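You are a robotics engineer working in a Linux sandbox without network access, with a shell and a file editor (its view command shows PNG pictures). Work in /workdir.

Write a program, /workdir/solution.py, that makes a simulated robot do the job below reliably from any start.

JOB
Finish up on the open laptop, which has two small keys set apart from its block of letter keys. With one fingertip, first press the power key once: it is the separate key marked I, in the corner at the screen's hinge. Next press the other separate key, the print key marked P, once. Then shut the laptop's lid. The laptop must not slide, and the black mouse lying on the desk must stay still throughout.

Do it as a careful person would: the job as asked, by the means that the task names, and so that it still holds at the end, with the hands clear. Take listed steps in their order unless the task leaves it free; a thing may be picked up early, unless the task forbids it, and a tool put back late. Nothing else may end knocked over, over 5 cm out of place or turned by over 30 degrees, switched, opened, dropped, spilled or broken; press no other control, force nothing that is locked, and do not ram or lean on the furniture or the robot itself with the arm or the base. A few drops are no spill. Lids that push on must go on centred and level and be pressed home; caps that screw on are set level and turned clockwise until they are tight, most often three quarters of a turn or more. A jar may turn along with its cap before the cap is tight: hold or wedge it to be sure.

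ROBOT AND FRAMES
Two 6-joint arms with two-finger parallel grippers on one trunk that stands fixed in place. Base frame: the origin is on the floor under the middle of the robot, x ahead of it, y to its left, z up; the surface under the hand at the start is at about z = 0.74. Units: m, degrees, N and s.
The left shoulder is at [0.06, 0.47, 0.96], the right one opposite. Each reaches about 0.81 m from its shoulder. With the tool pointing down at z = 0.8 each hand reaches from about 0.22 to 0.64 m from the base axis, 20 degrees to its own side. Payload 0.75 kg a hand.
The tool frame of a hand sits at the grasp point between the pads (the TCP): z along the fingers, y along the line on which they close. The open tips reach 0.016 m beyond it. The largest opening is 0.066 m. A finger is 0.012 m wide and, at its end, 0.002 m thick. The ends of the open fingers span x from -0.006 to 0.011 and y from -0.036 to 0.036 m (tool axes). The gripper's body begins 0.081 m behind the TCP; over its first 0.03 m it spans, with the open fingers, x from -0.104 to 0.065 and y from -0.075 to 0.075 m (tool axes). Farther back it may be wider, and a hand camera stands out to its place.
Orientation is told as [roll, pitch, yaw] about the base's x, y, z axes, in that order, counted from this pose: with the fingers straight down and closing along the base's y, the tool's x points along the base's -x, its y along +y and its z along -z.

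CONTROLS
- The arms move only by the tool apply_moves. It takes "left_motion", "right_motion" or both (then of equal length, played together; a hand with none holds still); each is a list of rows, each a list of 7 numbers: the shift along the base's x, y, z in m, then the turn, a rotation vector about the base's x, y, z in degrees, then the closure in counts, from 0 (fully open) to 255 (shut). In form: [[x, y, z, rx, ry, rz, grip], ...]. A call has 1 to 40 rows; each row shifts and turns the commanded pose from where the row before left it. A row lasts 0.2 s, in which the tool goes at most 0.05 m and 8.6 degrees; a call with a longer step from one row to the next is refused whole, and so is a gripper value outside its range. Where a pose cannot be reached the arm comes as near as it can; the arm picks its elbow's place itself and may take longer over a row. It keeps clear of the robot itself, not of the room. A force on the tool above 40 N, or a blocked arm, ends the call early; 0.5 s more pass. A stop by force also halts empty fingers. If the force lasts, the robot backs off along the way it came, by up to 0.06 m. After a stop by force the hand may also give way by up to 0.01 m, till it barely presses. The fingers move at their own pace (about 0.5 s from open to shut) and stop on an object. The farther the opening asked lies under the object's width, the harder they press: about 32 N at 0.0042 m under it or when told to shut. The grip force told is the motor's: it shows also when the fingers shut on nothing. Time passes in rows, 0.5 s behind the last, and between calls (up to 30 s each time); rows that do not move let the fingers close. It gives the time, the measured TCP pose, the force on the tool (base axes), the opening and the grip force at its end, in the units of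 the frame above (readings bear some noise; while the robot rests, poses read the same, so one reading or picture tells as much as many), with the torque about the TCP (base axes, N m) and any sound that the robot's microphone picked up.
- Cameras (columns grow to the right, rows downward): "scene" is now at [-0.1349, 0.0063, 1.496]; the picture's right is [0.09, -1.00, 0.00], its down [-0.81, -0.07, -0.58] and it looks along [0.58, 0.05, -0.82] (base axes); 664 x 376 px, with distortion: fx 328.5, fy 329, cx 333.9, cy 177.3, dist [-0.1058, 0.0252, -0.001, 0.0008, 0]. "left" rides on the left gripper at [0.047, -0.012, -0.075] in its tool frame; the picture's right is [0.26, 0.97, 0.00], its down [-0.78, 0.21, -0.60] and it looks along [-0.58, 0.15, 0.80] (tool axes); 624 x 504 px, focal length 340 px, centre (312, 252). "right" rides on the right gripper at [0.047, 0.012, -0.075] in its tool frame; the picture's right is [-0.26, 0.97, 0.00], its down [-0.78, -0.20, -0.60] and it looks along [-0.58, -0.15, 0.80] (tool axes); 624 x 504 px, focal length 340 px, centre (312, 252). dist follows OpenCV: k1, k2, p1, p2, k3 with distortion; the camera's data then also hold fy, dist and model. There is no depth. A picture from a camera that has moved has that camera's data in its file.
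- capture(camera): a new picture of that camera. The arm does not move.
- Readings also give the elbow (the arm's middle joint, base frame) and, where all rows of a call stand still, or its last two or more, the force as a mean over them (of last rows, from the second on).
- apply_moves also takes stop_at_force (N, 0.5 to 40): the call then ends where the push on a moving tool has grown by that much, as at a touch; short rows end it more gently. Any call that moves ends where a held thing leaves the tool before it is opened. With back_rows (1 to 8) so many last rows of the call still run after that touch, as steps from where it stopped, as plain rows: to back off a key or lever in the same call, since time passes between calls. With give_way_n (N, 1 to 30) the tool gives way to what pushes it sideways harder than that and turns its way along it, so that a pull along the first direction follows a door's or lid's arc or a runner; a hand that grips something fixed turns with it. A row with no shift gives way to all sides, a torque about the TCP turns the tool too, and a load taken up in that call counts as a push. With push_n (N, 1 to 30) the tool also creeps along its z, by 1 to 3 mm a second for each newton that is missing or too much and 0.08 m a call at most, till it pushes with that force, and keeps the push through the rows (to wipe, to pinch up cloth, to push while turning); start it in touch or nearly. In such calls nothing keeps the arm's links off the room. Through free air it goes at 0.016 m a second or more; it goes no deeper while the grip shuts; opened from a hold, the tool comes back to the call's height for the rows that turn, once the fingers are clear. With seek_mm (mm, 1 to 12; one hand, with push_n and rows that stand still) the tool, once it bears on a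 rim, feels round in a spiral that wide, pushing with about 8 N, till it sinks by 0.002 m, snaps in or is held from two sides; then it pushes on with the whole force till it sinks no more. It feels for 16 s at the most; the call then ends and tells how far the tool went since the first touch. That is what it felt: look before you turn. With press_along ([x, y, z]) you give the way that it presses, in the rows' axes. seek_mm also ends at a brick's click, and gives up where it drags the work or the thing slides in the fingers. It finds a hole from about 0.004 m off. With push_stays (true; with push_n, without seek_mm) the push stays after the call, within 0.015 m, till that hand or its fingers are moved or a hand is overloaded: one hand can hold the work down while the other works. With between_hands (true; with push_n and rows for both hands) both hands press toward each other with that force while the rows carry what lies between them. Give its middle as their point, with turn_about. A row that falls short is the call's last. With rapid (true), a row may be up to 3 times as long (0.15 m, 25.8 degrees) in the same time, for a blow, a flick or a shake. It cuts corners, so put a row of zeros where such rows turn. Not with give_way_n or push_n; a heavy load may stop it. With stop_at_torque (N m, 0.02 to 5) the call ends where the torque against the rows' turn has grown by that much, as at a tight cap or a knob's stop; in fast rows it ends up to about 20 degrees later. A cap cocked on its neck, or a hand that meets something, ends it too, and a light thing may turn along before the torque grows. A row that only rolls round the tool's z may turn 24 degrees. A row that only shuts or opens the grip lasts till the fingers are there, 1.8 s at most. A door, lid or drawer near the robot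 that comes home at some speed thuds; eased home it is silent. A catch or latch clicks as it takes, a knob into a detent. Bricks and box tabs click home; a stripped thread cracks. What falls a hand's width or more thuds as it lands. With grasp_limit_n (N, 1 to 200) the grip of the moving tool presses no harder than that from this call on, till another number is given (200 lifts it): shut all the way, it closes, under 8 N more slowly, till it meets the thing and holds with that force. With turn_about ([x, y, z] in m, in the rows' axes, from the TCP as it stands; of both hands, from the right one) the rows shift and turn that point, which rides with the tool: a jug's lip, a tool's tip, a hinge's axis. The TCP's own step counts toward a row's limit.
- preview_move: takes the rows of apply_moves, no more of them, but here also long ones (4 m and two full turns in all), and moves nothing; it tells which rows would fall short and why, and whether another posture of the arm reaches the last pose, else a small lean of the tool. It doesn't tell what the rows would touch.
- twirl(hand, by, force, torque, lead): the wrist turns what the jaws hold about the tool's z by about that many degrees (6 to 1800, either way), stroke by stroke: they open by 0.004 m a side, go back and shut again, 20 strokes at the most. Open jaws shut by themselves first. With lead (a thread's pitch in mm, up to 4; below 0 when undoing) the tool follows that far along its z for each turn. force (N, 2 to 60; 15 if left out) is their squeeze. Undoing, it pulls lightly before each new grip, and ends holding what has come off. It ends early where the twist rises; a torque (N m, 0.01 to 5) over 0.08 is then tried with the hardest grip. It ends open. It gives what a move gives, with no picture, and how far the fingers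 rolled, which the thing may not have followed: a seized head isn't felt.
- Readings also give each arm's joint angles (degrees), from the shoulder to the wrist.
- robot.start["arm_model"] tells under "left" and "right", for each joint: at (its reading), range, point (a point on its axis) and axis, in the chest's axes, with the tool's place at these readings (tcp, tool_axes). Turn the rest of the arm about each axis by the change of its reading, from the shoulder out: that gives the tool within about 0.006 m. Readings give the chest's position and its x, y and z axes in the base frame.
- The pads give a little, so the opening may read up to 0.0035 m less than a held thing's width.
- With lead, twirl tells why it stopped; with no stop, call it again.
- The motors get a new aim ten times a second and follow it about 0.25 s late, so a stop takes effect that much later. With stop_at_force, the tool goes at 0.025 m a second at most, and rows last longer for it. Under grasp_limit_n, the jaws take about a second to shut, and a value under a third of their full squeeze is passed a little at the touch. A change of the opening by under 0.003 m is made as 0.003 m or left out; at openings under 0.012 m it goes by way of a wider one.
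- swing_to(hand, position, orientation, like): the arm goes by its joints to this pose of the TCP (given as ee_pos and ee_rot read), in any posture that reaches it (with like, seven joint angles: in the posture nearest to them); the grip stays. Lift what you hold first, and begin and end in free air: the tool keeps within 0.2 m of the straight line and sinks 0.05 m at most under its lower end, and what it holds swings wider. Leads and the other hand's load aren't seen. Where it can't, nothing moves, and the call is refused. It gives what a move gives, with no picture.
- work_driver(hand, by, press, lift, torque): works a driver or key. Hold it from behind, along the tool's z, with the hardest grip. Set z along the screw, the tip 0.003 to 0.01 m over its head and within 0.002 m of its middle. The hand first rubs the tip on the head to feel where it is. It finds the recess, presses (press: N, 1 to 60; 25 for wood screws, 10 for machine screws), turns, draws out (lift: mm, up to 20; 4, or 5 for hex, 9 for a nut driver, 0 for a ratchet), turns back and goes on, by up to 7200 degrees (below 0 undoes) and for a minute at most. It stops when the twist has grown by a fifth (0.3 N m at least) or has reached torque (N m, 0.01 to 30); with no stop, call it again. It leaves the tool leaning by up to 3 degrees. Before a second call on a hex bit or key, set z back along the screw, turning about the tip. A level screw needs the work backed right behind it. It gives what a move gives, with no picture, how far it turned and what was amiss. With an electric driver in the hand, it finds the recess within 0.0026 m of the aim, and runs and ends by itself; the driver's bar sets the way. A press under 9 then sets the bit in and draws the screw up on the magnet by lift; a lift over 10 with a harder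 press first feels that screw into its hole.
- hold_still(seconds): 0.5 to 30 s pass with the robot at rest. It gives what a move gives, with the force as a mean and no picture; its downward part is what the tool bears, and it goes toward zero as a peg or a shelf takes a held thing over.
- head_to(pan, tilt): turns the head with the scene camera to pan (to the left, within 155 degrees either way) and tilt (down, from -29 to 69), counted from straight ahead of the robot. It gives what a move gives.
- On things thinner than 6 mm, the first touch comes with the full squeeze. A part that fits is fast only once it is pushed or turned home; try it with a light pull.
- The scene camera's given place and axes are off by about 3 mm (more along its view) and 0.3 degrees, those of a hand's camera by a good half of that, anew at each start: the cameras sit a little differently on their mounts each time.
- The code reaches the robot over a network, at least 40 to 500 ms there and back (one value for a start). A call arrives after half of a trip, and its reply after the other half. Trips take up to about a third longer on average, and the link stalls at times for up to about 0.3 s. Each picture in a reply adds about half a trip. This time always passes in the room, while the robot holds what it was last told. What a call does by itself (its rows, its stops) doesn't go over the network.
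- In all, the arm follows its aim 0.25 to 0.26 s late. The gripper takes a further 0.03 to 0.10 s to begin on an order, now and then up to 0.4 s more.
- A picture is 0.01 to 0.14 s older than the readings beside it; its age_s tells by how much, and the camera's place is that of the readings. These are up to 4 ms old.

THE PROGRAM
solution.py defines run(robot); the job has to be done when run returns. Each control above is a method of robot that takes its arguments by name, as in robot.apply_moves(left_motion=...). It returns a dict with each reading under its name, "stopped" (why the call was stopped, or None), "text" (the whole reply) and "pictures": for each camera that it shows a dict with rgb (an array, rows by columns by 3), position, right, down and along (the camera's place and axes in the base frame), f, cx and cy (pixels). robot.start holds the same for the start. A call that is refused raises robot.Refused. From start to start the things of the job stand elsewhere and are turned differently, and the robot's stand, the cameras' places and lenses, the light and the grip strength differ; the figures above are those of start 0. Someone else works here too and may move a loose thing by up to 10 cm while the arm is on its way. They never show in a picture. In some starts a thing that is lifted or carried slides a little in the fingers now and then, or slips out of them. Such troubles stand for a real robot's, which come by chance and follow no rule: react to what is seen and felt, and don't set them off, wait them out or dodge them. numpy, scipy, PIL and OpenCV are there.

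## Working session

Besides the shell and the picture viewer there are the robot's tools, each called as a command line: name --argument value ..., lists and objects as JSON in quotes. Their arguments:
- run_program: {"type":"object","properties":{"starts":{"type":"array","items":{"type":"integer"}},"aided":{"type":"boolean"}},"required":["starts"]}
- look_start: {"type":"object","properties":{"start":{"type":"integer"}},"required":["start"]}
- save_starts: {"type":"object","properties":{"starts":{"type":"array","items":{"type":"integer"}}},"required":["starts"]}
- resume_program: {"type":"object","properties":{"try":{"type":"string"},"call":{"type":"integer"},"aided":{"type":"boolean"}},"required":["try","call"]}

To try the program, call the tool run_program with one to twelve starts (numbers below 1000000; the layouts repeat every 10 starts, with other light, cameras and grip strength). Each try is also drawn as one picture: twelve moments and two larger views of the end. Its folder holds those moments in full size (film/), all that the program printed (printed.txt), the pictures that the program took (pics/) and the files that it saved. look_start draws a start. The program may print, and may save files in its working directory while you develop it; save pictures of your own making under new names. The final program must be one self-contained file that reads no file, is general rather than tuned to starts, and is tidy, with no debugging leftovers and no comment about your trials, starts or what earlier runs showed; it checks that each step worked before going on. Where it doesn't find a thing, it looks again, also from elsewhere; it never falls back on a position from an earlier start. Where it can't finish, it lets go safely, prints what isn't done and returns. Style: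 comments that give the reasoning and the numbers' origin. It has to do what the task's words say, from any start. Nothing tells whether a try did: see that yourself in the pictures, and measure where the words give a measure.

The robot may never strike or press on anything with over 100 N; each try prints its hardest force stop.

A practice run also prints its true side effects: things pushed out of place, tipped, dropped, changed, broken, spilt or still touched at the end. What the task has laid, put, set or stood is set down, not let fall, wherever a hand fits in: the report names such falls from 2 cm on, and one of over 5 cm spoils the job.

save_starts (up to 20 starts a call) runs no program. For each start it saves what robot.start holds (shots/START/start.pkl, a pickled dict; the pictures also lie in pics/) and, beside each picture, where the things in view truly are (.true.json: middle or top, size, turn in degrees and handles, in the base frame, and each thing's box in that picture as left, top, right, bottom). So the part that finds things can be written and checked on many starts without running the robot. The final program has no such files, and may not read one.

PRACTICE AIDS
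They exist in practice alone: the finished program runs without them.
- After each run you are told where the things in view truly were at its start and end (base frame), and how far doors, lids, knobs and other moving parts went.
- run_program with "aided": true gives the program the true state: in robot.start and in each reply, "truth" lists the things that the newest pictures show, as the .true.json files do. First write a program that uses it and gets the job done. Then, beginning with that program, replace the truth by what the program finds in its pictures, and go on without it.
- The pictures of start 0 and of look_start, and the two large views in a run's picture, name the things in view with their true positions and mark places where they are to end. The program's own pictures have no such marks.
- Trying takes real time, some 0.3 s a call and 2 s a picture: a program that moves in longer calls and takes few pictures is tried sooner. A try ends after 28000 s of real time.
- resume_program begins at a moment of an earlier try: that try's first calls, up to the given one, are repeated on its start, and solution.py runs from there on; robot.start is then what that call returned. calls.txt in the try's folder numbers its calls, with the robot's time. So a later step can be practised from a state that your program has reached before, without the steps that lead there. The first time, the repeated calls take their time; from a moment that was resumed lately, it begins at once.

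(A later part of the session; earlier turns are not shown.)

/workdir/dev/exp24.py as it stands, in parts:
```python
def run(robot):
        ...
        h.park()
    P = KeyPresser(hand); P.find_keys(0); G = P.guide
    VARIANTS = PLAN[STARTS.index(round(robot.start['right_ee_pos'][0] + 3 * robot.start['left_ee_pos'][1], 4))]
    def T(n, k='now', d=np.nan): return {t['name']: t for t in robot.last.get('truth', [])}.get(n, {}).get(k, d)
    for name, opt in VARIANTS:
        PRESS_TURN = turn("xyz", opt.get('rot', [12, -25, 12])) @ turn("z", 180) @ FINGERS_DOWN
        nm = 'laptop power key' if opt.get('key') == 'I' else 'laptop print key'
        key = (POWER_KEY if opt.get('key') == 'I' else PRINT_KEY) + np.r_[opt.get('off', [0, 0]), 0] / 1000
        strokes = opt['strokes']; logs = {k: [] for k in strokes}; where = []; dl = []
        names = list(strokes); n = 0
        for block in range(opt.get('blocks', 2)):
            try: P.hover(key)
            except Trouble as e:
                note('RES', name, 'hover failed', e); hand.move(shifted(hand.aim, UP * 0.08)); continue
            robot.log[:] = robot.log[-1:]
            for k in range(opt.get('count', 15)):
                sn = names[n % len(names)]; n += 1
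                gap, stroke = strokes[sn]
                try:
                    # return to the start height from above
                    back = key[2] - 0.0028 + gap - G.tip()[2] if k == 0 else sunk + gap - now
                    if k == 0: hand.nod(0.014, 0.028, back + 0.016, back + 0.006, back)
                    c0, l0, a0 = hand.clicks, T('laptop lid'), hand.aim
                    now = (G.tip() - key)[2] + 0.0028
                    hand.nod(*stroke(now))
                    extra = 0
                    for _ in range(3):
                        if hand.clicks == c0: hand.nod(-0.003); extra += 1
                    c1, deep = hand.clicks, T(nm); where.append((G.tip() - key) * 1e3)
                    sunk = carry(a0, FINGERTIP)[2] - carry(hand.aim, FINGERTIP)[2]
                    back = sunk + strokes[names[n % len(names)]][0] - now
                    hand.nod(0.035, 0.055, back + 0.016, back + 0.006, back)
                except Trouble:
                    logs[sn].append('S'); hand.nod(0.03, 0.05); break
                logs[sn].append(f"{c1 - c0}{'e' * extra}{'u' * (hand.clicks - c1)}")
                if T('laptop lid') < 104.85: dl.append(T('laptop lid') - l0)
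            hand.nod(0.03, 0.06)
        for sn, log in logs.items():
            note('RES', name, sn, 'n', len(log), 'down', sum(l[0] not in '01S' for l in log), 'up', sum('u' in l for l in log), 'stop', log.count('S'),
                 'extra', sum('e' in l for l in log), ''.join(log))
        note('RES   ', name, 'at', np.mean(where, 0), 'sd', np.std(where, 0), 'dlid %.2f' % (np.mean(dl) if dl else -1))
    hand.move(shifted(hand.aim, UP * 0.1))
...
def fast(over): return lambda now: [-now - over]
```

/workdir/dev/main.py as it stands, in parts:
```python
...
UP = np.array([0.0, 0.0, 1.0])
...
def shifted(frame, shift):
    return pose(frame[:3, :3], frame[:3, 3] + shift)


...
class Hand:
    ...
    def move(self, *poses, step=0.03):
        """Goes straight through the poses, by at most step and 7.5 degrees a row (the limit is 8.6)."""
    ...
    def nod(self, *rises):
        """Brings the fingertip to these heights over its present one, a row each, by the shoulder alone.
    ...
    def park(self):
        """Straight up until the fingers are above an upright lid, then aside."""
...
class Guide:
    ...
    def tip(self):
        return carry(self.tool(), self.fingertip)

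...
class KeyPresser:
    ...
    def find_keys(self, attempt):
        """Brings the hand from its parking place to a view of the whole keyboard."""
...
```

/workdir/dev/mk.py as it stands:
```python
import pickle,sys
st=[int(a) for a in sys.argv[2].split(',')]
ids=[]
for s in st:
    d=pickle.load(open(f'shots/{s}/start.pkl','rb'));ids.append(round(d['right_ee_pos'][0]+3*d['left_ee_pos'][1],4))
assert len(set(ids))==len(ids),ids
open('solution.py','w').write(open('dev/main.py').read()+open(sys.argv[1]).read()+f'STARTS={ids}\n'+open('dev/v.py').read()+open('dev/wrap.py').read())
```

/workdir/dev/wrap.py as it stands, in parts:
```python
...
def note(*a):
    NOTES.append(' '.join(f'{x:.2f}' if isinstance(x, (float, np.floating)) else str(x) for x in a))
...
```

run_program --starts '[1,11,21,31,3,13,23,33,5,15,25,35]' --aided true

```text
start 1: the program ran to its end; ended at 127 s after 80 calls; force stops 1, the hardest at 40 N; side effects: none; picture: runs/024_start1/film.png
truly, at the start (base frame, m): laptop power key middle [0.472, -0.07, 0.759], slid to -0.0 (shut 0.0, open 0.003); laptop print key middle [0.41, -0.07, 0.759], slid to -0.0 (shut 0.0, open 0.003); laptop lid middle [0.524, 0.08, 0.88], turned to 100.2 degrees (shut 0.0, open 105.0); mouse middle [0.467, -0.17, 0.76], turned 19.0 degrees; desk mat middle [0.38, 0.0, 0.741], turned -90.0 degrees; laptop middle [0.38, 0.08, 0.751], turned -90.0 degrees
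truly, at the end (base frame, m): laptop power key middle [0.472, -0.072, 0.759], slid to -0.0 (shut 0.0, open 0.003); laptop print key middle [0.41, -0.072, 0.759], slid to -0.0 (shut 0.0, open 0.003); laptop lid middle [0.533, 0.078, 0.878], turned to 104.8 degrees (shut 0.0, open 105.0); mouse middle [0.463, -0.176, 0.76], turned 20.0 degrees; desk mat middle [0.379, -0.002, 0.741], turned -90.0 degrees; laptop middle [0.38, 0.078, 0.751], turned -90.0 degrees; laptop cord middle [0.513, 0.225, 0.745]; brush water cup middle [0.515, -0.365, 0.781], turned 0.0 degrees; card reader middle [0.72, -0.236, 0.767], turned -90.0 degrees; newspaper middle [0.56, 0.52, 0.896], its own corners [[0.436, 0.712, 0.896], [0.429, 0.332, 0.896], [0.684, 0.328, 0.897], [0.691, 0.708, 0.897]], 100% lying open
truly, parts that move: laptop power key slides from 0 (shut) to 3 (open) mm: -0 at the start, -0 to -0 on the way, -0 at the end; laptop print key slides from 0 (shut) to 3 (open) mm: -0 at the start, -0 to 3 on the way, -0 at the end; laptop lid turns from 0 (shut) to 105 (open) degrees: 100.2 at the start, 100.2 to 105 on the way, 104.8 at the end

start 11: the program ran to its end; ended at 204 s after 102 calls; force stops 0; side effects: none; picture: runs/024_start11/film.png
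truly, at the start (base frame, m): laptop power key middle [0.472, -0.07, 0.759], slid to -0.0 (shut 0.0, open 0.003); laptop print key middle [0.41, -0.07, 0.759], slid to -0.0 (shut 0.0, open 0.003); laptop lid middle [0.524, 0.08, 0.88], turned to 100.2 degrees (shut 0.0, open 105.0); mouse middle [0.467, -0.17, 0.76], turned 19.0 degrees; desk mat middle [0.38, 0.0, 0.741], turned -90.0 degrees; laptop middle [0.38, 0.08, 0.751], turned -90.0 degrees; laptop cord middle [0.513, 0.225, 0.745]
truly, at the end (base frame, m): laptop power key middle [0.474, -0.069, 0.759], slid to -0.0 (shut 0.0, open 0.003); laptop print key middle [0.412, -0.069, 0.759], slid to -0.0 (shut 0.0, open 0.003); laptop lid middle [0.534, 0.081, 0.878], turned to 105.0 degrees (shut 0.0, open 105.0); mouse middle [0.468, -0.171, 0.76], turned 19.0 degrees; desk mat middle [0.381, 0.001, 0.741], turned -90.0 degrees; laptop middle [0.381, 0.081, 0.751], turned -90.0 degrees; laptop cord middle [0.513, 0.226, 0.745]; brush water cup middle [0.515, -0.365, 0.781], turned 0.0 degrees; card reader middle [0.72, -0.236, 0.767], turned -90.0 degrees; newspaper middle [0.56, 0.52, 0.896], its own corners [[0.436, 0.712, 0.896], [0.429, 0.332, 0.896], [0.684, 0.328, 0.897], [0.691, 0.708, 0.897]], 100% lying open
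truly, parts that move: laptop power key slides from 0 (shut) to 3 (open) mm: -0 at the start, -0 to -0 on the way, -0 at the end; laptop print key slides from 0 (shut) to 3 (open) mm: -0 at the start, -0 to 3 on the way, -0 at the end; laptop lid turns from 0 (shut) to 105 (open) degrees: 100.2 at the start, 100.2 to 105 on the way, 105 at the end

start 21: the program ran to its end; ended at 171 s after 102 calls; force stops 0; side effects: none; picture: runs/024_start21/film.png
truly, at the start (base frame, m): laptop power key middle [0.472, -0.07, 0.759], slid to -0.0 (shut 0.0, open 0.003); laptop print key middle [0.41, -0.07, 0.759], slid to -0.0 (shut 0.0, open 0.003); laptop lid middle [0.524, 0.08, 0.88], turned to 100.2 degrees (shut 0.0, open 105.0); mouse middle [0.467, -0.17, 0.76], turned 19.0 degrees; laptop middle [0.38, 0.08, 0.751], turned -90.0 degrees; desk mat middle [0.38, 0.0, 0.741], turned -90.0 degrees; laptop cord middle [0.513, 0.225, 0.745]
truly, at the end (base frame, m): laptop power key middle [0.473, -0.069, 0.759], slid to -0.0 (shut 0.0, open 0.003); laptop print key middle [0.411, -0.069, 0.759], slid to -0.0 (shut 0.0, open 0.003); laptop lid middle [0.534, 0.081, 0.878], turned to 105.0 degrees (shut 0.0, open 105.0); mouse middle [0.472, -0.169, 0.76], turned 18.0 degrees; desk mat middle [0.381, 0.0, 0.741], turned -90.0 degrees; laptop middle [0.381, 0.081, 0.751], turned -90.0 degrees; laptop cord middle [0.513, 0.226, 0.745]; brush water cup middle [0.515, -0.365, 0.781], turned 0.0 degrees; card reader middle [0.72, -0.236, 0.767], turned -90.0 degrees; newspaper middle [0.56, 0.52, 0.896], its own corners [[0.436, 0.712, 0.896], [0.429, 0.332, 0.896], [0.684, 0.328, 0.897], [0.691, 0.708, 0.897]], 100% lying open
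truly, parts that move: laptop power key slides from 0 (shut) to 3 (open) mm: -0 at the start, -0 to -0 on the way, -0 at the end; laptop print key slides from 0 (shut) to 3 (open) mm: -0 at the start, -0 to 3 on the way, -0 at the end; laptop lid turns from 0 (shut) to 105 (open) degrees: 100.2 at the start, 100.2 to 105 on the way, 105 at the end

start 31: the program ran to its end; ended at 73 s after 86 calls; force stops 0; side effects: none; picture: runs/024_start31/film.png
truly, at the start (base frame, m): laptop power key middle [0.472, -0.07, 0.759], slid to -0.0 (shut 0.0, open 0.003); laptop print key middle [0.41, -0.07, 0.759], slid to -0.0 (shut 0.0, open 0.003); laptop lid middle [0.524, 0.08, 0.88], turned to 100.2 degrees (shut 0.0, open 105.0); mouse middle [0.467, -0.17, 0.76], turned 19.0 degrees; laptop middle [0.38, 0.08, 0.751], turned -90.0 degrees; desk mat middle [0.38, 0.0, 0.741], turned -90.0 degrees
truly, at the end (base frame, m): laptop power key middle [0.472, -0.07, 0.759], slid to -0.0 (shut 0.0, open 0.003); laptop print key middle [0.41, -0.07, 0.759], slid to -0.0 (shut 0.0, open 0.003); laptop lid middle [0.524, 0.08, 0.88], turned to 100.2 degrees (shut 0.0, open 105.0); mouse middle [0.467, -0.17, 0.76], turned 19.0 degrees; desk mat middle [0.38, 0.0, 0.741], turned -90.0 degrees; laptop middle [0.38, 0.08, 0.751], turned -90.0 degrees; laptop cord middle [0.513, 0.225, 0.745]; brush water cup middle [0.515, -0.365, 0.781], turned 0.0 degrees; newspaper middle [0.56, 0.52, 0.896], its own corners [[0.436, 0.712, 0.896], [0.429, 0.332, 0.896], [0.684, 0.328, 0.897], [0.691, 0.708, 0.897]], 100% lying open
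truly, parts that move: laptop power key slides from 0 (shut) to 3 (open) mm: -0 at the start, -0 to -0 on the way, -0 at the end; laptop print key slides from 0 (shut) to 3 (open) mm: -0 at the start, -0 to -0 on the way, -0 at the end; laptop lid turns from 0 (shut) to 105 (open) degrees: 100.2 at the start, 100.2 to 100.2 on the way, 100.2 at the end
  return _methods._mean(a, axis=axis, dtype=dtype,
  ret = ret.dtype.type(ret / rcount)
  ret = _var(a, axis=axis, dtype=dtype, out=out, ddof=ddof,
  arrmean = um.true_divide(arrmean, div, out=arrmean,
  ret = ret.dtype.type(ret / rcount)

start 3: the program ran to its end; ended at 210 s after 129 calls; force stops 1, the hardest at 40 N; side effects: none; picture: runs/024_start3/film.png
truly, at the start (base frame, m): laptop power key middle [0.472, -0.07, 0.759], slid to -0.0 (shut 0.0, open 0.003); laptop print key middle [0.41, -0.07, 0.759], slid to -0.0 (shut 0.0, open 0.003); laptop lid middle [0.524, 0.08, 0.88], turned to 100.1 degrees (shut 0.0, open 105.0); mouse middle [0.319, -0.184, 0.76], turned 131.0 degrees; laptop middle [0.38, 0.08, 0.751], turned -90.0 degrees; desk mat middle [0.38, 0.0, 0.741], turned -90.0 degrees; laptop cord middle [0.513, 0.225, 0.745]
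truly, at the end (base frame, m): laptop power key middle [0.476, -0.068, 0.759], slid to -0.0 (shut 0.0, open 0.003); laptop print key middle [0.414, -0.069, 0.759], slid to -0.0 (shut 0.0, open 0.003); laptop lid middle [0.536, 0.082, 0.878], turned to 105.0 degrees (shut 0.0, open 105.0); mouse middle [0.329, -0.182, 0.76], turned 132.0 degrees; desk mat middle [0.383, 0.001, 0.741], turned -90.0 degrees; laptop middle [0.383, 0.081, 0.751], turned -90.0 degrees; laptop cord middle [0.513, 0.226, 0.745]; card reader five key middle [0.685, -0.23, 0.772], slid to -0.0 (shut 0.0, open 0.003); brush water cup middle [0.515, -0.365, 0.781], turned 0.0 degrees; card reader middle [0.72, -0.236, 0.767], turned -90.0 degrees; newspaper middle [0.56, 0.52, 0.896], its own corners [[0.436, 0.712, 0.896], [0.429, 0.332, 0.896], [0.684, 0.328, 0.897], [0.691, 0.708, 0.897]], 100% lying open
truly, parts that move: laptop power key slides from 0 (shut) to 3 (open) mm: -0 at the start, -0 to -0 on the way, -0 at the end; laptop print key slides from 0 (shut) to 3 (open) mm: -0 at the start, -0 to 3 on the way, -0 at the end; laptop lid turns from 0 (shut) to 105 (open) degrees: 100.1 at the start, 100.1 to 105 on the way, 105 at the end; card reader five key slides from 0 (shut) to 3 (open) mm: -0 at the start, -0 to -0 on the way, -0 at the end

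start 13: the program ran to its end; ended at 96 s after 61 calls; force stops 0; side effects: none; picture: runs/024_start13/film.png
truly, at the start (base frame, m): laptop power key middle [0.472, -0.07, 0.759], slid to -0.0 (shut 0.0, open 0.003); laptop print key middle [0.41, -0.07, 0.759], slid to -0.0 (shut 0.0, open 0.003); laptop lid middle [0.524, 0.08, 0.88], turned to 100.1 degrees (shut 0.0, open 105.0); mouse middle [0.319, -0.184, 0.76], turned 131.0 degrees; laptop middle [0.38, 0.08, 0.751], turned -90.0 degrees; desk mat middle [0.38, 0.0, 0.741], turned -90.0 degrees; laptop cord middle [0.513, 0.225, 0.745]
truly, at the end (base frame, m): laptop power key middle [0.474, -0.069, 0.759], slid to -0.0 (shut 0.0, open 0.003); laptop print key middle [0.412, -0.07, 0.759], slid to -0.0 (shut 0.0, open 0.003); laptop lid middle [0.535, 0.081, 0.878], turned to 105.0 degrees (shut 0.0, open 105.0); mouse middle [0.327, -0.183, 0.76], turned 133.0 degrees; desk mat middle [0.381, 0.0, 0.741], turned -90.0 degrees; laptop middle [0.382, 0.08, 0.751], turned -90.0 degrees; laptop cord middle [0.513, 0.226, 0.745]; card reader four key middle [0.685, -0.214, 0.772], slid to -0.0 (shut 0.0, open 0.003); card reader five key middle [0.685, -0.23, 0.772], slid to -0.0 (shut 0.0, open 0.003); brush water cup middle [0.515, -0.365, 0.781], turned 0.0 degrees; card reader one key middle [0.702, -0.214, 0.775], slid to -0.0 (shut 0.0, open 0.003); card reader six key middle [0.685, -0.247, 0.772], slid to -0.0 (shut 0.0, open 0.003); card reader two key middle [0.702, -0.23, 0.775], slid to -0.0 (shut 0.0, open 0.003); card reader three key middle [0.702, -0.247, 0.775], slid to -0.0 (shut 0.0, open 0.003); card reader middle [0.72, -0.236, 0.767], turned -90.0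 degrees; newspaper middle [0.56, 0.52, 0.896], its own corners [[0.436, 0.712, 0.896], [0.429, 0.332, 0.896], [0.684, 0.328, 0.897], [0.691, 0.708, 0.897]], 100% lying open
truly, parts that move: laptop power key slides from 0 (shut) to 3 (open) mm: -0 at the start, -0 to -0 on the way, -0 at the end; laptop print key slides from 0 (shut) to 3 (open) mm: -0 at the start, -0 to 3 on the way, -0 at the end; laptop lid turns from 0 (shut) to 105 (open) degrees: 100.1 at the start, 100.1 to 105 on the way, 105 at the end; card reader four key slides from 0 (shut) to 3 (open) mm: -0 at the start, -0 to -0 on the way, -0 at the end; card reader five key slides from 0 (shut) to 3 (open) mm: -0 at the start, -0 to -0 on the way, -0 at the end; card reader one key slides from 0 (shut) to 3 (open) mm: -0 at the start, -0 to -0 on the way, -0 at the end; card reader six key slides from 0 (shut) to 3 (open) mm: -0 at the start, -0 to -0 on the way, -0 at the end; card reader two key slides from 0 (shut) to 3 (open) mm: -0 at the start, -0 to -0 on the way, -0 at the end

start 23: the program ran to its end; ended at 25 s after 20 calls; force stops 0; side effects: none; picture: runs/024_start23/film.png
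truly, at the start (base frame, m): laptop power key middle [0.472, -0.07, 0.759], slid to -0.0 (shut 0.0, open 0.003); laptop print key middle [0.41, -0.07, 0.759], slid to -0.0 (shut 0.0, open 0.003); laptop lid middle [0.524, 0.08, 0.88], turned to 100.1 degrees (shut 0.0, open 105.0); mouse middle [0.319, -0.184, 0.76], turned 131.0 degrees; laptop middle [0.38, 0.08, 0.751], turned -90.0 degrees; desk mat middle [0.38, 0.0, 0.741], turned -90.0 degrees; laptop cord middle [0.513, 0.225, 0.745]
truly, at the end (base frame, m): laptop power key middle [0.472, -0.07, 0.759], slid to -0.0 (shut 0.0, open 0.003); laptop print key middle [0.41, -0.07, 0.759], slid to -0.0 (shut 0.0, open 0.003); laptop lid middle [0.524, 0.08, 0.88], turned to 100.1 degrees (shut 0.0, open 105.0); mouse middle [0.319, -0.184, 0.76], turned 131.0 degrees; desk mat middle [0.38, 0.0, 0.741], turned -90.0 degrees; laptop middle [0.38, 0.08, 0.751], turned -90.0 degrees; newspaper middle [0.56, 0.52, 0.896], its own corners [[0.436, 0.712, 0.896], [0.429, 0.332, 0.896], [0.684, 0.328, 0.897], [0.691, 0.708, 0.897]], 100% lying open
truly, parts that move: laptop power key slides from 0 (shut) to 3 (open) mm: -0 at the start, -0 to -0 on the way, -0 at the end; laptop print key slides from 0 (shut) to 3 (open) mm: -0 at the start, -0 to -0 on the way, -0 at the end; laptop lid turns from 0 (shut) to 105 (open) degrees: 100.1 at the start, 100.1 to 100.1 on the way, 100.1 at the end
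  return _methods._mean(a, axis=axis, dtype=dtype,
  ret = ret.dtype.type(ret / rcount)
  ret = _var(a, axis=axis, dtype=dtype, out=out, ddof=ddof,
  arrmean = um.true_divide(arrmean, div, out=arrmean,
  ret = ret.dtype.type(ret / rcount)

start 33: the program ran to its end; ended at 168 s after 116 calls; force stops 1, the hardest at 40 N; side effects: none; picture: runs/024_start33/film.png
truly, at the start (base frame, m): laptop power key middle [0.472, -0.07, 0.759], slid to -0.0 (shut 0.0, open 0.003); laptop print key middle [0.41, -0.07, 0.759], slid to -0.0 (shut 0.0, open 0.003); laptop lid middle [0.524, 0.08, 0.88], turned to 100.1 degrees (shut 0.0, open 105.0); mouse middle [0.319, -0.184, 0.76], turned 131.0 degrees; laptop middle [0.38, 0.08, 0.751], turned -90.0 degrees; desk mat middle [0.38, 0.0, 0.741], turned -90.0 degrees; laptop cord middle [0.513, 0.225, 0.745]
truly, at the end (base frame, m): laptop power key middle [0.474, -0.072, 0.759], slid to -0.0 (shut 0.0, open 0.003); laptop print key middle [0.412, -0.072, 0.759], slid to -0.0 (shut 0.0, open 0.003); laptop lid middle [0.535, 0.079, 0.878], turned to 105.0 degrees (shut 0.0, open 105.0); mouse middle [0.309, -0.189, 0.76], turned 127.0 degrees; desk mat middle [0.381, -0.002, 0.741], turned -90.0 degrees; laptop middle [0.381, 0.078, 0.751], turned -90.0 degrees; laptop cord middle [0.513, 0.225, 0.745]; brush water cup middle [0.515, -0.365, 0.781], turned 0.0 degrees; card reader middle [0.72, -0.236, 0.767], turned -90.0 degrees; newspaper middle [0.56, 0.52, 0.896], its own corners [[0.436, 0.712, 0.896], [0.429, 0.332, 0.896], [0.684, 0.328, 0.897], [0.691, 0.708, 0.897]], 100% lying open
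truly, parts that move: laptop power key slides from 0 (shut) to 3 (open) mm: -0 at the start, -0 to -0 on the way, -0 at the end; laptop print key slides from 0 (shut) to 3 (open) mm: -0 at the start, -0 to 3 on the way, -0 at the end; laptop lid turns from 0 (shut) to 105 (open) degrees: 100.1 at the start, 100.1 to 105 on the way, 105 at the end

start 5: the program ran to its end; ended at 182 s after 105 calls; force stops 0; side effects: none; picture: runs/024_start5/film.png
truly, at the start (base frame, m): laptop power key middle [0.472, -0.07, 0.759], slid to -0.0 (shut 0.0, open 0.003); laptop print key middle [0.41, -0.07, 0.759], slid to -0.0 (shut 0.0, open 0.003); laptop lid middle [0.524, 0.08, 0.88], turned to 100.1 degrees (shut 0.0, open 105.0); mouse middle [0.334, -0.213, 0.76], turned 178.0 degrees; laptop middle [0.38, 0.08, 0.751], turned -90.0 degrees; desk mat middle [0.38, 0.0, 0.741], turned -90.0 degrees; laptop cord middle [0.513, 0.225, 0.745]
truly, at the end (base frame, m): laptop power key middle [0.471, -0.072, 0.759], slid to -0.0 (shut 0.0, open 0.003); laptop print key middle [0.409, -0.071, 0.759], slid to -0.0 (shut 0.0, open 0.003); laptop lid middle [0.534, 0.078, 0.878], turned to 105.0 degrees (shut 0.0, open 105.0); mouse middle [0.333, -0.218, 0.76], turned 175.0 degrees; desk mat middle [0.38, -0.002, 0.741], turned -91.0 degrees; laptop middle [0.38, 0.079, 0.751], turned -90.0 degrees; laptop cord middle [0.513, 0.225, 0.745]; brush water cup middle [0.515, -0.365, 0.781], turned 0.0 degrees; card reader middle [0.72, -0.236, 0.767], turned -90.0 degrees; newspaper middle [0.56, 0.52, 0.896], its own corners [[0.436, 0.712, 0.896], [0.429, 0.332, 0.896], [0.684, 0.328, 0.897], [0.691, 0.708, 0.897]], 100% lying open
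truly, parts that move: laptop power key slides from 0 (shut) to 3 (open) mm: -0 at the start, -0 to -0 on the way, -0 at the end; laptop print key slides from 0 (shut) to 3 (open) mm: -0 at the start, -0 to 3 on the way, -0 at the end; laptop lid turns from 0 (shut) to 105 (open) degrees: 100.1 at the start, 100.1 to 105 on the way, 105 at the end

start 15: the program ran to its end; ended at 134 s after 74 calls; force stops 1, the hardest at 40 N; side effects: none; picture: runs/024_start15/film.png
truly, at the start (base frame, m): laptop power key middle [0.472, -0.07, 0.759], slid to -0.0 (shut 0.0, open 0.003); laptop print key middle [0.41, -0.07, 0.759], slid to -0.0 (shut 0.0, open 0.003); laptop lid middle [0.524, 0.08, 0.88], turned to 100.1 degrees (shut 0.0, open 105.0); mouse middle [0.334, -0.213, 0.76], turned 178.0 degrees; laptop middle [0.38, 0.08, 0.751], turned -90.0 degrees; desk mat middle [0.38, 0.0, 0.741], turned -90.0 degrees
truly, at the end (base frame, m): laptop power key middle [0.475, -0.069, 0.759], slid to -0.0 (shut 0.0, open 0.003); laptop print key middle [0.413, -0.069, 0.759], slid to -0.0 (shut 0.0, open 0.003); laptop lid middle [0.536, 0.081, 0.878], turned to 105.0 degrees (shut 0.0, open 105.0); mouse middle [0.34, -0.213, 0.76], turned 177.0 degrees; desk mat middle [0.382, 0.001, 0.741], turned -90.0 degrees; laptop middle [0.382, 0.081, 0.751], turned -90.0 degrees; laptop cord middle [0.513, 0.226, 0.745]; card reader enter key middle [0.653, -0.247, 0.766], slid to -0.0 (shut 0.0, open 0.003); brush water cup middle [0.515, -0.365, 0.781], turned 0.0 degrees; card reader middle [0.72, -0.236, 0.767], turned -90.0 degrees; newspaper middle [0.56, 0.52, 0.896], its own corners [[0.436, 0.712, 0.896], [0.429, 0.332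, 0.896], [0.684, 0.328, 0.897], [0.691, 0.708, 0.897]], 100% lying open
truly, parts that move: laptop power key slides from 0 (shut) to 3 (open) mm: -0 at the start, -0 to -0 on the way, -0 at the end; laptop print key slides from 0 (shut) to 3 (open) mm: -0 at the start, -0 to 3 on the way, -0 at the end; laptop lid turns from 0 (shut) to 105 (open) degrees: 100.1 at the start, 100.1 to 105 on the way, 105 at the end; card reader enter key slides from 0 (shut) to 3 (open) mm: -0 at the start, -0 to -0 on the way, -0 at the end

start 25: the program ran to its end; ended at 179 s after 102 calls; force stops 0; side effects: none; picture: runs/024_start25/film.png
truly, at the start (base frame, m): laptop power key middle [0.472, -0.07, 0.759], slid to -0.0 (shut 0.0, open 0.003); laptop print key middle [0.41, -0.07, 0.759], slid to -0.0 (shut 0.0, open 0.003); laptop lid middle [0.524, 0.08, 0.88], turned to 100.1 degrees (shut 0.0, open 105.0); mouse middle [0.334, -0.213, 0.76], turned 178.0 degrees; laptop middle [0.38, 0.08, 0.751], turned -90.0 degrees; desk mat middle [0.38, 0.0, 0.741], turned -90.0 degrees; laptop cord middle [0.513, 0.225, 0.745]
truly, at the end (base frame, m): laptop power key middle [0.477, -0.07, 0.759], slid to -0.0 (shut 0.0, open 0.003); laptop print key middle [0.415, -0.07, 0.759], slid to -0.0 (shut 0.0, open 0.003); laptop lid middle [0.537, 0.081, 0.878], turned to 105.0 degrees (shut 0.0, open 105.0); mouse middle [0.343, -0.217, 0.76], turned 178.0 degrees; desk mat middle [0.383, 0.0, 0.741], turned -90.0 degrees; laptop middle [0.383, 0.079, 0.751], turned -89.0 degrees; laptop cord middle [0.513, 0.225, 0.745]; brush water cup middle [0.515, -0.365, 0.781], turned 0.0 degrees; card reader middle [0.72, -0.236, 0.767],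 turned -90.0 degrees; newspaper middle [0.56, 0.52, 0.896], its own corners [[0.436, 0.712, 0.896], [0.429, 0.332, 0.896], [0.684, 0.328, 0.897], [0.691, 0.708, 0.897]], 100% lying open
truly, parts that move: laptop power key slides from 0 (shut) to 3 (open) mm: -0 at the start, -0 to -0 on the way, -0 at the end; laptop print key slides from 0 (shut) to 3 (open) mm: -0 at the start, -0 to 3 on the way, -0 at the end; laptop lid turns from 0 (shut) to 105 (open) degrees: 100.1 at the start, 100.1 to 105 on the way, 105 at the end

start 35: the program ran to its end; ended at 171 s after 103 calls; force stops 1, the hardest at 40 N; side effects: none; picture: runs/024_start35/film.png
truly, at the start (base frame, m): laptop power key middle [0.472, -0.07, 0.759], slid to -0.0 (shut 0.0, open 0.003); laptop print key middle [0.41, -0.07, 0.759], slid to -0.0 (shut 0.0, open 0.003); laptop lid middle [0.524, 0.08, 0.88], turned to 100.1 degrees (shut 0.0, open 105.0); mouse middle [0.334, -0.213, 0.76], turned 178.0 degrees; laptop middle [0.38, 0.08, 0.751], turned -90.0 degrees; desk mat middle [0.38, 0.0, 0.741], turned -90.0 degrees
truly, at the end (base frame, m): laptop print key middle [0.413, -0.07, 0.759], slid to -0.0 (shut 0.0, open 0.003); laptop lid middle [0.536, 0.081, 0.878], turned to 105.0 degrees (shut 0.0, open 105.0); mouse middle [0.339, -0.217, 0.76], turned 175.0 degrees; desk mat middle [0.382, 0.0, 0.741], turned -90.0 degrees; laptop middle [0.382, 0.08, 0.751], turned -90.0 degrees; laptop cord middle [0.513, 0.225, 0.745]; card reader cancel key middle [0.653, -0.214, 0.766], slid to -0.0 (shut 0.0, open 0.003); card reader zero key middle [0.653, -0.23, 0.766], slid to -0.0 (shut 0.0, open 0.003); card reader eight key middle [0.669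, -0.23, 0.769], slid to -0.0 (shut 0.0, open 0.003); card reader enter key middle [0.653, -0.247, 0.766], slid to -0.0 (shut 0.0, open 0.003); card reader nine key middle [0.669, -0.247, 0.769], slid to -0.0 (shut 0.0, open 0.003); card reader six key middle [0.685, -0.247, 0.772], slid to -0.0 (shut 0.0, open 0.003); brush water cup middle [0.515, -0.365, 0.781], turned 0.0 degrees; card reader three key middle [0.702, -0.247, 0.775], slid to -0.0 (shut 0.0, open 0.003); card reader middle [0.72, -0.236, 0.767], turned -90.0 degrees; newspaper middle [0.56, 0.52, 0.896], its own corners [[0.436, 0.712, 0.896], [0.429, 0.332, 0.896], [0.684, 0.328, 0.897], [0.691, 0.708, 0.897]], 100% lying open
truly, parts that move: laptop power key slides from 0 (shut) to 3 (open) mm: -0 at the start, -0 to -0 on the way, -0 at the end; laptop print key slides from 0 (shut) to 3 (open) mm: -0 at the start, -0 to 3 on the way, -0 at the end; laptop lid turns from 0 (shut) to 105 (open) degrees: 100.1 at the start, 100.1 to 105 on the way, 105 at the end; card reader cancel key slides from 0 (shut) to 3 (open) mm: -0 at the start, -0 to -0 on the way, -0 at the end; card reader zero key slides from 0 (shut) to 3 (open) mm: -0 at the start, -0 to -0 on the way, -0 at the end; card reader enter key slides from 0 (shut) to 3 (open) mm: -0 at the start, -0 to -0 on the way, -0 at the end; card reader eight key slides from 0 (shut) to 3 (open) mm: -0 at the start, -0 to -0 on the way, -0 at the end; card reader nine key slides from 0 (shut) to 3 (open) mm: -0 at the start, -0 to -0 on the way, -0 at the end
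```

```bash
cd /workdir && grep -h '^RES' runs/024_*/notes.txt
```

```text
RES {} slow n 19 down 4 up 0 stop 1 extra 0 221111112211111111S
RES    {} at [ 1.8 -1.2 -5.3] sd [0.9 1.  0.2] dlid 0.63
RES {'rot': [25, -25, 12]} slow n 30 down 10 up 1 stop 0 extra 0 1111u21311212112121111212211211
RES    {'rot': [25, -25, 12]} at [ 2.1 -3.2 -5.2] sd [2.1 1.5 0.5] dlid 0.31
RES {'rot': [12, -25, 30]} hover failed the keys are not where they were last seen
RES {'rot': [12, -25, 30]} slow n 15 down 4 up 0 stop 0 extra 0 212111212111111
RES    {'rot': [12, -25, 30]} at [ 3.1 -3.1 -4.4] sd [1.  0.8 0.2] dlid 1.00
RES {'off': [-3, 0]} slow n 16 down 3 up 0 stop 1 extra 0 S211112111211111
RES    {'off': [-3, 0]} at [ 4.7  1.1 -4.1] sd [1.3 0.7 0.2] dlid 1.07
RES {'rot': [25, -8, 5]} slow n 30 down 5 up 0 stop 0 extra 0 111211111112111112112111111121
RES    {'rot': [25, -8, 5]} at [ 3.5  1.5 -5.5] sd [1.3 1.1 0.3] dlid 0.52
RES {'rot': [12, -25, -20]} hover failed the keys are not where they were last seen
RES {'rot': [12, -25, -20]} hover failed the keys are not where they were last seen
RES {'rot': [12, -25, -20]} slow n 0 down 0 up 0 stop 0 extra 0 
RES    {'rot': [12, -25, -20]} at nan sd nan dlid -1.00
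RES {'off': [0, 3]} slow n 30 down 8 up 0 stop 0 extra 0 112111211121121211111221111131
RES    {'off': [0, 3]} at [ 2.7 -2.8 -5.1] sd [1.1 2.6 0.3] dlid 0.63
RES {'rot': [12, -12, 12]} slow n 29 down 10 up 0 stop 1 extra 1 1122122211121211211121121110eeeS
RES    {'rot': [12, -12, 12]} at [ 1.1 -4.  -5.2] sd [2.2 2.3 0.2] dlid 0.63
RES {'rot': [35, -25, 0]} hover failed the fingertip does not come to rest over the key
RES {'rot': [35, -25, 0]} hover failed the fingertip does not come to rest over the key
RES {'rot': [35, -25, 0]} slow n 0 down 0 up 0 stop 0 extra 0 
RES    {'rot': [35, -25, 0]} at nan sd nan dlid -1.00
RES {'rot': [20, -35, 12]} slow n 26 down 12 up 0 stop 1 extra 0 1211211222111212121121222S
RES    {'rot': [20, -35, 12]} at [ 1.2 -0.9 -4.5] sd [0.7 0.6 0.7] dlid 1.30
RES {'off': [0, -3]} slow n 28 down 9 up 0 stop 1 extra 1 211222122112211111112111110eeeS
RES    {'off': [0, -3]} at [ 3.5 -1.1 -5. ] sd [1.8 1.6 0.2] dlid 1.08
RES {'off': [3, 0]} slow n 30 down 7 up 0 stop 0 extra 1 11111221111110eee1211221111211121
RES    {'off': [3, 0]} at [ 4.3 -1.6 -5.1] sd [1.5 1.8 0.4] dlid 0.63
```

```bash
cd /workdir && python - <<'EOF'
s=open('dev/exp24.py').read()
s=s.replace("hand.nod(0.014, 0.028, back + 0.016, back + 0.006, back)","hand.nod(back + 0.015, back + 0.035, back + 0.016, back + 0.006, back)")
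s=s.replace("hand.nod(0.035, 0.055, back + 0.016, back + 0.006, back)","hand.nod(0.04, max(0.06, back + 0.035), back + 0.016, back + 0.006, back)")
s=s.replace("logs[sn].append('S'); hand.nod(0.03, 0.05); break","logs[sn].append('S'); hand.nod(0.03, 0.05); note('stop clicks', hand.clicks - c0); break")
s=s.replace("where.append((G.tip() - key) * 1e3)","where.append((G.tip() - key) * 1e3); at[sn].append([now * 1e3, *where[-1]])")
s=s.replace("where = []; dl = []","where = []; dl = []; at = {k: [] for k in strokes}")
s=s.replace("sum('e' in l for l in log), ''.join(log))","sum('e' in l for l in log), 'at', np.mean(at[sn], 0), np.std(at[sn], 0), ''.join(log))")
s=s.replace("        names = list(strokes); n = 0\n        for block in range(opt.get('blocks', 2)):\n","        names = list(strokes); rng = np.random.default_rng(int(robot.start['right_ee_pos'][0] * 1e4))\n        for block in range(opt.get('blocks', 2)):\n            rng.shuffle(names); n = 0\n")
s=s.replace("note('RES', name, 'hover failed', e); hand.move(shifted(hand.aim, UP * 0.08)); continue","note('RES', name, 'hover failed', e); hand.park(); P.find_keys(0); G = P.guide; continue")
open('dev/exp25.py','w').write(s)
EOF
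cat > dev/v.py <<'EOF'
S = {f'g{g}o{o}': (g / 1000, fast(o / 1000)) for g in (5, 15, 30) for o in (6, 10, 15)}
PLAN = [[(k, dict(strokes=S, blocks=30, count=9, key=k))] for k in 'IPIPIP']
EOF
cat > dev/agg.py <<'EOF'
import sys,re,collections
A=collections.defaultdict(lambda:collections.Counter())
for f in sys.argv[1:]:
    for l in open(f+'/notes.txt'):
        m=re.match(r'RES (.*) (\S+) n (\d+) down (\d+) up (\d+) stop (\d+) extra (\d+)',l)
        if m:
            for k in (m[2],f[-8:]+' '+m[1]):
                for n,v in zip(('n','down','up','stop','extra'),m.groups()[2:]): A[k][n]+=int(v)
        elif l.startswith('RES'): print(f[-8:],l.strip())
for k in sorted(A): print(k,dict(A[k]))
EOF
python dev/mk.py dev/exp25.py 1,2,3,4,8,14
```

```text
(no output)
```

run_program --starts '[1,2,3,4,8,14]' --aided true

```text
start 1: the program ran to its end; ended at 1106 s after 974 calls; force stops 2, the hardest at 40 N; side effects: none; picture: runs/025_start1/film.png
truly, at the start (base frame, m): laptop power key middle [0.472, -0.07, 0.759], slid to -0.0 (shut 0.0, open 0.003); laptop print key middle [0.41, -0.07, 0.759], slid to -0.0 (shut 0.0, open 0.003); laptop lid middle [0.524, 0.08, 0.88], turned to 100.2 degrees (shut 0.0, open 105.0); mouse middle [0.467, -0.17, 0.76], turned 19.0 degrees; desk mat middle [0.38, 0.0, 0.741], turned -90.0 degrees; laptop middle [0.38, 0.08, 0.751], turned -90.0 degrees
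truly, at the end (base frame, m): laptop power key middle [0.479, -0.078, 0.759], slid to -0.0 (shut 0.0, open 0.003); laptop print key middle [0.417, -0.081, 0.759], slid to -0.0 (shut 0.0, open 0.003); laptop lid middle [0.532, 0.076, 0.878], turned to 104.9 degrees (shut 0.0, open 105.0); mouse middle [0.465, -0.198, 0.76], turned 11.0 degrees; desk mat middle [0.379, -0.014, 0.741], turned -88.0 degrees; laptop middle [0.379, 0.067, 0.751], turned -87.0 degrees; laptop cord middle [0.51, 0.221, 0.745]; card reader middle [0.72, -0.236, 0.767], turned -90.0 degrees; brush water cup middle [0.515, -0.365, 0.781], turned 0.0 degrees; newspaper middle [0.56, 0.52, 0.896], its own corners [[0.436, 0.712, 0.896], [0.429, 0.332, 0.896], [0.684, 0.328, 0.897], [0.691, 0.708, 0.897]], 100% lying open; card reader plug middle [0.797, -0.36, 0.91], turned -90.0 degrees
truly, parts that move: laptop power key slides from 0 (shut) to 3 (open) mm: -0 at the start, -0 to 3 on the way, -0 at the end; laptop print key slides from 0 (shut) to 3 (open) mm: -0 at the start, -0 to -0 on the way, -0 at the end; laptop lid turns from 0 (shut) to 105 (open) degrees: 100.2 at the start, 100.2 to 105 on the way, 104.9 at the end

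start 2: the program ran to its end; ended at 1185 s after 920 calls; force stops 6, the hardest at 40 N; side effects: none; picture: runs/025_start2/film.png
truly, at the start (base frame, m): laptop power key middle [0.472, -0.12, 0.759], slid to -0.0 (shut 0.0, open 0.003); laptop print key middle [0.41, -0.12, 0.759], slid to -0.0 (shut 0.0, open 0.003); laptop lid middle [0.524, 0.03, 0.88], turned to 100.2 degrees (shut 0.0, open 105.0); mouse middle [0.464, -0.258, 0.76], turned -166.0 degrees; laptop middle [0.38, 0.03, 0.751], turned -90.0 degrees; desk mat middle [0.38, -0.05, 0.741], turned -90.0 degrees; laptop cord middle [0.513, 0.175, 0.745]
truly, at the end (base frame, m): laptop power key middle [0.476, -0.12, 0.759], slid to -0.0 (shut 0.0, open 0.003); laptop print key middle [0.414, -0.121, 0.759], slid to -0.0 (shut 0.0, open 0.003); laptop lid middle [0.535, 0.031, 0.878], turned to 104.9 degrees (shut 0.0, open 105.0); mouse middle [0.465, -0.275, 0.76], turned -172.0 degrees; desk mat middle [0.378, -0.055, 0.741], turned -90.0 degrees; laptop middle [0.381, 0.028, 0.751], turned -89.0 degrees; laptop cord middle [0.512, 0.175, 0.745]; brush water cup middle [0.515, -0.415, 0.781], turned 0.0 degrees; newspaper middle [0.56, 0.47, 0.896], its own corners [[0.436, 0.662, 0.896], [0.429, 0.282, 0.896], [0.684, 0.278, 0.897], [0.691, 0.658, 0.897]], 100% lying open; scanner lid middle [0.574, 0.474, 0.89], turned to -0.0 degrees (shut 0.0, open 70.0); card reader middle [0.72, -0.286, 0.767], turned -90.0 degrees; sheet of paper middle [0.57, 0.505, 0.897], its own corners [[0.484, 0.665, 0.897], [0.448, 0.37, 0.897], [0.656, 0.345, 0.896], [0.692, 0.64, 0.896]], 100% lying open; printer output tray middle [0.42, 0.505, 0.761], slid to 0.075 (shut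 0.0, open 0.085)
truly, parts that move: laptop power key slides from 0 (shut) to 3 (open) mm: -0 at the start, -0 to -0 on the way, -0 at the end; laptop print key slides from 0 (shut) to 3 (open) mm: -0 at the start, -0 to 3 on the way, -0 at the end; laptop lid turns from 0 (shut) to 105 (open) degrees: 100.2 at the start, 100.2 to 105 on the way, 104.9 at the end; scanner lid turns from 0 (shut) to 70 (open) degrees: -0 at the start, -0 to -0 on the way, -0 at the end; printer output tray slides from 0 (shut) to 85 (open) mm: 75 at the start, 75 to 75 on the way, 75 at the end

start 3: the program ran to its end; ended at 1201 s after 963 calls; force stops 1, the hardest at 40 N; side effects: none; picture: runs/025_start3/film.png
truly, at the start (base frame, m): laptop power key middle [0.472, -0.07, 0.759], slid to -0.0 (shut 0.0, open 0.003); laptop print key middle [0.41, -0.07, 0.759], slid to -0.0 (shut 0.0, open 0.003); laptop lid middle [0.524, 0.08, 0.88], turned to 100.1 degrees (shut 0.0, open 105.0); mouse middle [0.319, -0.184, 0.76], turned 131.0 degrees; laptop middle [0.38, 0.08, 0.751], turned -90.0 degrees; desk mat middle [0.38, 0.0, 0.741], turned -90.0 degrees; laptop cord middle [0.513, 0.225, 0.745]
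truly, at the end (base frame, m): laptop print key middle [0.422, -0.077, 0.759], slid to -0.0 (shut 0.0, open 0.003); laptop lid middle [0.535, 0.081, 0.878], turned to 104.7 degrees (shut 0.0, open 105.0); mouse middle [0.327, -0.206, 0.76], turned 132.0 degrees; desk mat middle [0.383, -0.011, 0.741], turned -87.0 degrees; laptop middle [0.383, 0.071, 0.751], turned -86.0 degrees; bank card middle [0.69, -0.12, 0.74], turned 8.0 degrees; laptop cord middle [0.511, 0.222, 0.745]; card reader five key middle [0.685, -0.23, 0.772], slid to -0.0 (shut 0.0, open 0.003); card reader middle [0.72, -0.236, 0.767], turned -90.0 degrees; brush water cup middle [0.515, -0.365, 0.781], turned 0.0 degrees; newspaper middle [0.56, 0.52, 0.896], its own corners [[0.436, 0.712, 0.896], [0.429, 0.332, 0.896], [0.684, 0.328, 0.897], [0.691, 0.708, 0.897]], 100% lying open
truly, parts that move: laptop power key slides from 0 (shut) to 3 (open) mm: -0 at the start, -0 to 3 on the way, -0 at the end; laptop print key slides from 0 (shut) to 3 (open) mm: -0 at the start, -0 to -0 on the way, -0 at the end; laptop lid turns from 0 (shut) to 105 (open) degrees: 100.1 at the start, 100.1 to 105 on the way, 104.7 at the end; card reader five key slides from 0 (shut) to 3 (open) mm: -0 at the start, -0 to -0 on the way, -0 at the end

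start 4: the program ran to its end; ended at 1085 s after 982 calls; force stops 2, the hardest at 40 N; side effects: none; picture: runs/025_start4/film.png
truly, at the start (base frame, m): laptop power key middle [0.522, -0.07, 0.759], slid to -0.0 (shut 0.0, open 0.003); laptop print key middle [0.46, -0.07, 0.759], slid to -0.0 (shut 0.0, open 0.003); laptop lid middle [0.574, 0.08, 0.88], turned to 100.2 degrees (shut 0.0, open 105.0); mouse middle [0.501, -0.194, 0.76], turned 63.0 degrees; laptop middle [0.43, 0.08, 0.751], turned -90.0 degrees; desk mat middle [0.43, 0.0, 0.741], turned -90.0 degrees
truly, at the end (base frame, m): laptop power key middle [0.527, -0.074, 0.759], slid to -0.0 (shut 0.0, open 0.003); laptop lid middle [0.587, 0.077, 0.877], turned to 105.0 degrees (shut 0.0, open 105.0); mouse middle [0.501, -0.214, 0.76], turned 61.0 degrees; desk mat middle [0.43, -0.006, 0.741], turned -90.0 degrees; laptop middle [0.433, 0.075, 0.751], turned -90.0 degrees; laptop cord middle [0.563, 0.224, 0.745]; brush water cup middle [0.565, -0.365, 0.781], turned 0.0 degrees; card reader middle [0.77, -0.236, 0.767], turned -90.0 degrees
truly, parts that move: laptop power key slides from 0 (shut) to 3 (open) mm: -0 at the start, -0 to -0 on the way, -0 at the end; laptop print key slides from 0 (shut) to 3 (open) mm: -0 at the start, -0 to 3 on the way, -0 at the end; laptop lid turns from 0 (shut) to 105 (open) degrees: 100.2 at the start, 100.2 to 105 on the way, 105 at the end

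start 8: the program ran to its end; ended at 1188 s after 1079 calls; force stops 0; side effects: none; picture: runs/025_start8/film.png
truly, at the start (base frame, m): laptop power key middle [0.472, -0.02, 0.759], slid to -0.0 (shut 0.0, open 0.003); laptop print key middle [0.41, -0.02, 0.759], slid to -0.0 (shut 0.0, open 0.003); laptop lid middle [0.524, 0.13, 0.88], turned to 100.2 degrees (shut 0.0, open 105.0); mouse middle [0.335, -0.16, 0.76], turned -152.0 degrees; desk mat middle [0.38, 0.05, 0.741], turned -90.0 degrees; laptop middle [0.38, 0.13, 0.751], turned -90.0 degrees
truly, at the end (base frame, m): laptop print key middle [0.43, -0.027, 0.759], slid to -0.0 (shut 0.0, open 0.003); laptop lid middle [0.537, 0.135, 0.878], turned to 104.9 degrees (shut 0.0, open 105.0); mouse middle [0.341, -0.193, 0.76], turned -160.0 degrees; desk mat middle [0.388, 0.036, 0.741], turned -85.0 degrees; laptop middle [0.384, 0.119, 0.751], turned -84.0 degrees; laptop cord middle [0.509, 0.27, 0.745]; card reader middle [0.72, -0.186, 0.767], turned -90.0 degrees; brush water cup middle [0.515, -0.315, 0.781], turned 0.0 degrees; card reader plug middle [0.797, -0.31, 0.91], turned -90.0 degrees; card reader cord middle [0.78, -0.286, 0.786]
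truly, parts that move: laptop power key slides from 0 (shut) to 3 (open) mm: -0 at the start, -0 to 3 on the way, -0 at the end; laptop print key slides from 0 (shut) to 3 (open) mm: -0 at the start, -0 to -0 on the way, -0 at the end; laptop lid turns from 0 (shut) to 105 (open) degrees: 100.2 at the start, 100.2 to 105 on the way, 104.9 at the end

start 14: the program ran to its end; ended at 1236 s after 990 calls; force stops 4, the hardest at 40 N; side effects: none; picture: runs/025_start14/film.png
truly, at the start (base frame, m): laptop power key middle [0.522, -0.07, 0.759], slid to -0.0 (shut 0.0, open 0.003); laptop print key middle [0.46, -0.07, 0.759], slid to -0.0 (shut 0.0, open 0.003); laptop lid middle [0.574, 0.08, 0.88], turned to 100.2 degrees (shut 0.0, open 105.0); mouse middle [0.501, -0.194, 0.76], turned 63.0 degrees; laptop middle [0.43, 0.08, 0.751], turned -90.0 degrees; desk mat middle [0.43, 0.0, 0.741], turned -90.0 degrees; laptop cord middle [0.563, 0.225, 0.745]
truly, at the end (base frame, m): laptop power key middle [0.528, -0.074, 0.759], slid to -0.0 (shut 0.0, open 0.003); laptop lid middle [0.588, 0.076, 0.878], turned to 105.0 degrees (shut 0.0, open 105.0); mouse middle [0.499, -0.217, 0.76], turned 60.0 degrees; desk mat middle [0.431, -0.008, 0.741], turned -90.0 degrees; laptop middle [0.434, 0.075, 0.751], turned -89.0 degrees; laptop cord middle [0.563, 0.224, 0.745]; brush water cup middle [0.565, -0.365, 0.781], turned 0.0 degrees; card reader middle [0.77, -0.236, 0.767], turned -90.0 degrees
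truly, parts that move: laptop power key slides from 0 (shut) to 3 (open) mm: -0 at the start, -0 to -0 on the way, -0 at the end; laptop print key slides from 0 (shut) to 3 (open) mm: -0 at the start, -0 to 3 on the way, -0 at the end; laptop lid turns from 0 (shut) to 105 (open) degrees: 100.2 at the start, 100.2 to 105 on the way, 105 at the end
```

```bash
cd /workdir && python dev/agg.py runs/025_*; grep -h '^RES' runs/025_start1/notes.txt; grep -h "stop clicks" runs/025_*/notes.txt | sort | uniq -c
```

```text
5_start1 RES    I at [ 0.3 -0.8 -5.5] sd [1.1 1.8 0.5] dlid 0.02
_start14 RES    P at [-1.2 -0.6 -5. ] sd [1.7 1.9 0.8] dlid 0.37
5_start2 RES    P at [-1.2 -0.1 -5.4] sd [1.2 1.4 0.6] dlid 0.18
5_start3 RES    I at [ 1.  -2.4 -5.3] sd [1.2 1.2 0.5] dlid 0.06
5_start4 RES    P at [-1.3 -0.8 -5.2] sd [1.3 2.2 0.6] dlid 0.38
5_start8 RES I hover failed the fingertip does not come to rest over the key
5_start8 RES    I at [ 2.1 -1.7 -5.2] sd [1.6 1.7 0.5] dlid 0.08
5_start1 I {'n': 263, 'down': 20, 'up': 3, 'stop': 2, 'extra': 12}
5_start2 P {'n': 242, 'down': 9, 'up': 0, 'stop': 6, 'extra': 1}
5_start3 I {'n': 262, 'down': 33, 'up': 0, 'stop': 1, 'extra': 5}
5_start4 P {'n': 256, 'down': 22, 'up': 2, 'stop': 2, 'extra': 22}
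5_start8 I {'n': 261, 'down': 47, 'up': 1, 'stop': 0, 'extra': 19}
_start14 P {'n': 259, 'down': 23, 'up': 2, 'stop': 4, 'extra': 22}
g15o10 {'n': 173, 'down': 12, 'up': 0, 'stop': 1, 'extra': 0}
g15o15 {'n': 172, 'down': 22, 'up': 0, 'stop': 4, 'extra': 0}
g15o6 {'n': 173, 'down': 19, 'up': 2, 'stop': 0, 'extra': 14}
g30o10 {'n': 171, 'down': 25, 'up': 2, 'stop': 2, 'extra': 4}
g30o15 {'n': 171, 'down': 21, 'up': 0, 'stop': 3, 'extra': 1}
g30o6 {'n': 169, 'down': 5, 'up': 4, 'stop': 0, 'extra': 55}
g5o10 {'n': 172, 'down': 16, 'up': 0, 'stop': 2, 'extra': 0}
g5o15 {'n': 172, 'down': 15, 'up': 0, 'stop': 3, 'extra': 0}
g5o6 {'n': 170, 'down': 19, 'up': 0, 'stop': 0, 'extra': 7}
RES I g5o6 n 28 down 1 up 0 stop 0 extra 1 at [ 5.9  0.2 -0.6 -5.2] [1.4 1.1 1.7 0.4] 111111111111121e1111111111111
RES I g5o10 n 30 down 1 up 0 stop 0 extra 0 at [ 5.2  0.2 -0.8 -5.6] [1.1 1.1 1.9 0.3] 111121111111111111111111111111
RES I g5o15 n 30 down 1 up 0 stop 1 extra 0 at [ 5.8  0.5 -0.6 -5.8] [1.5 1.1 1.7 0.3] 11111111111111S121111111111111
RES I g15o6 n 30 down 2 up 1 stop 0 extra 2 at [15.6  0.1 -0.8 -5. ] [1.6 1.1 1.8 0.4] 1111e11e12111211111111111111111u1
RES I g15o10 n 30 down 1 up 0 stop 0 extra 0 at [15.6  0.2 -0.7 -5.6] [1.6 1.  1.7 0.3] 111111111111111111111121111111
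RES I g15o15 n 29 down 3 up 0 stop 1 extra 0 at [15.5  0.1 -0.8 -5.7] [1.6 1.1 1.6 0.3] 21211111S11111111111211111111
RES I g30o6 n 29 down 2 up 2 stop 0 extra 9 at [29.6  0.5 -0.6 -4.9] [1.7 1.2 1.8 0.7] 2e1e1e1111e111u1121e1111e111u111e1e111e1
RES I g30o10 n 29 down 7 up 0 stop 0 extra 0 at [30.1  0.1 -1.  -5.6] [1.6 1.  1.8 0.3] 11112111212121111211112211111
RES I g30o15 n 28 down 2 up 0 stop 0 extra 0 at [29.9  0.4 -0.9 -5.8] [1.7 1.1 1.8 0.4] 1111111111111212111111111111
RES    I at [ 0.3 -0.8 -5.5] sd [1.1 1.8 0.5] dlid 0.02
     15 stop clicks 1
```

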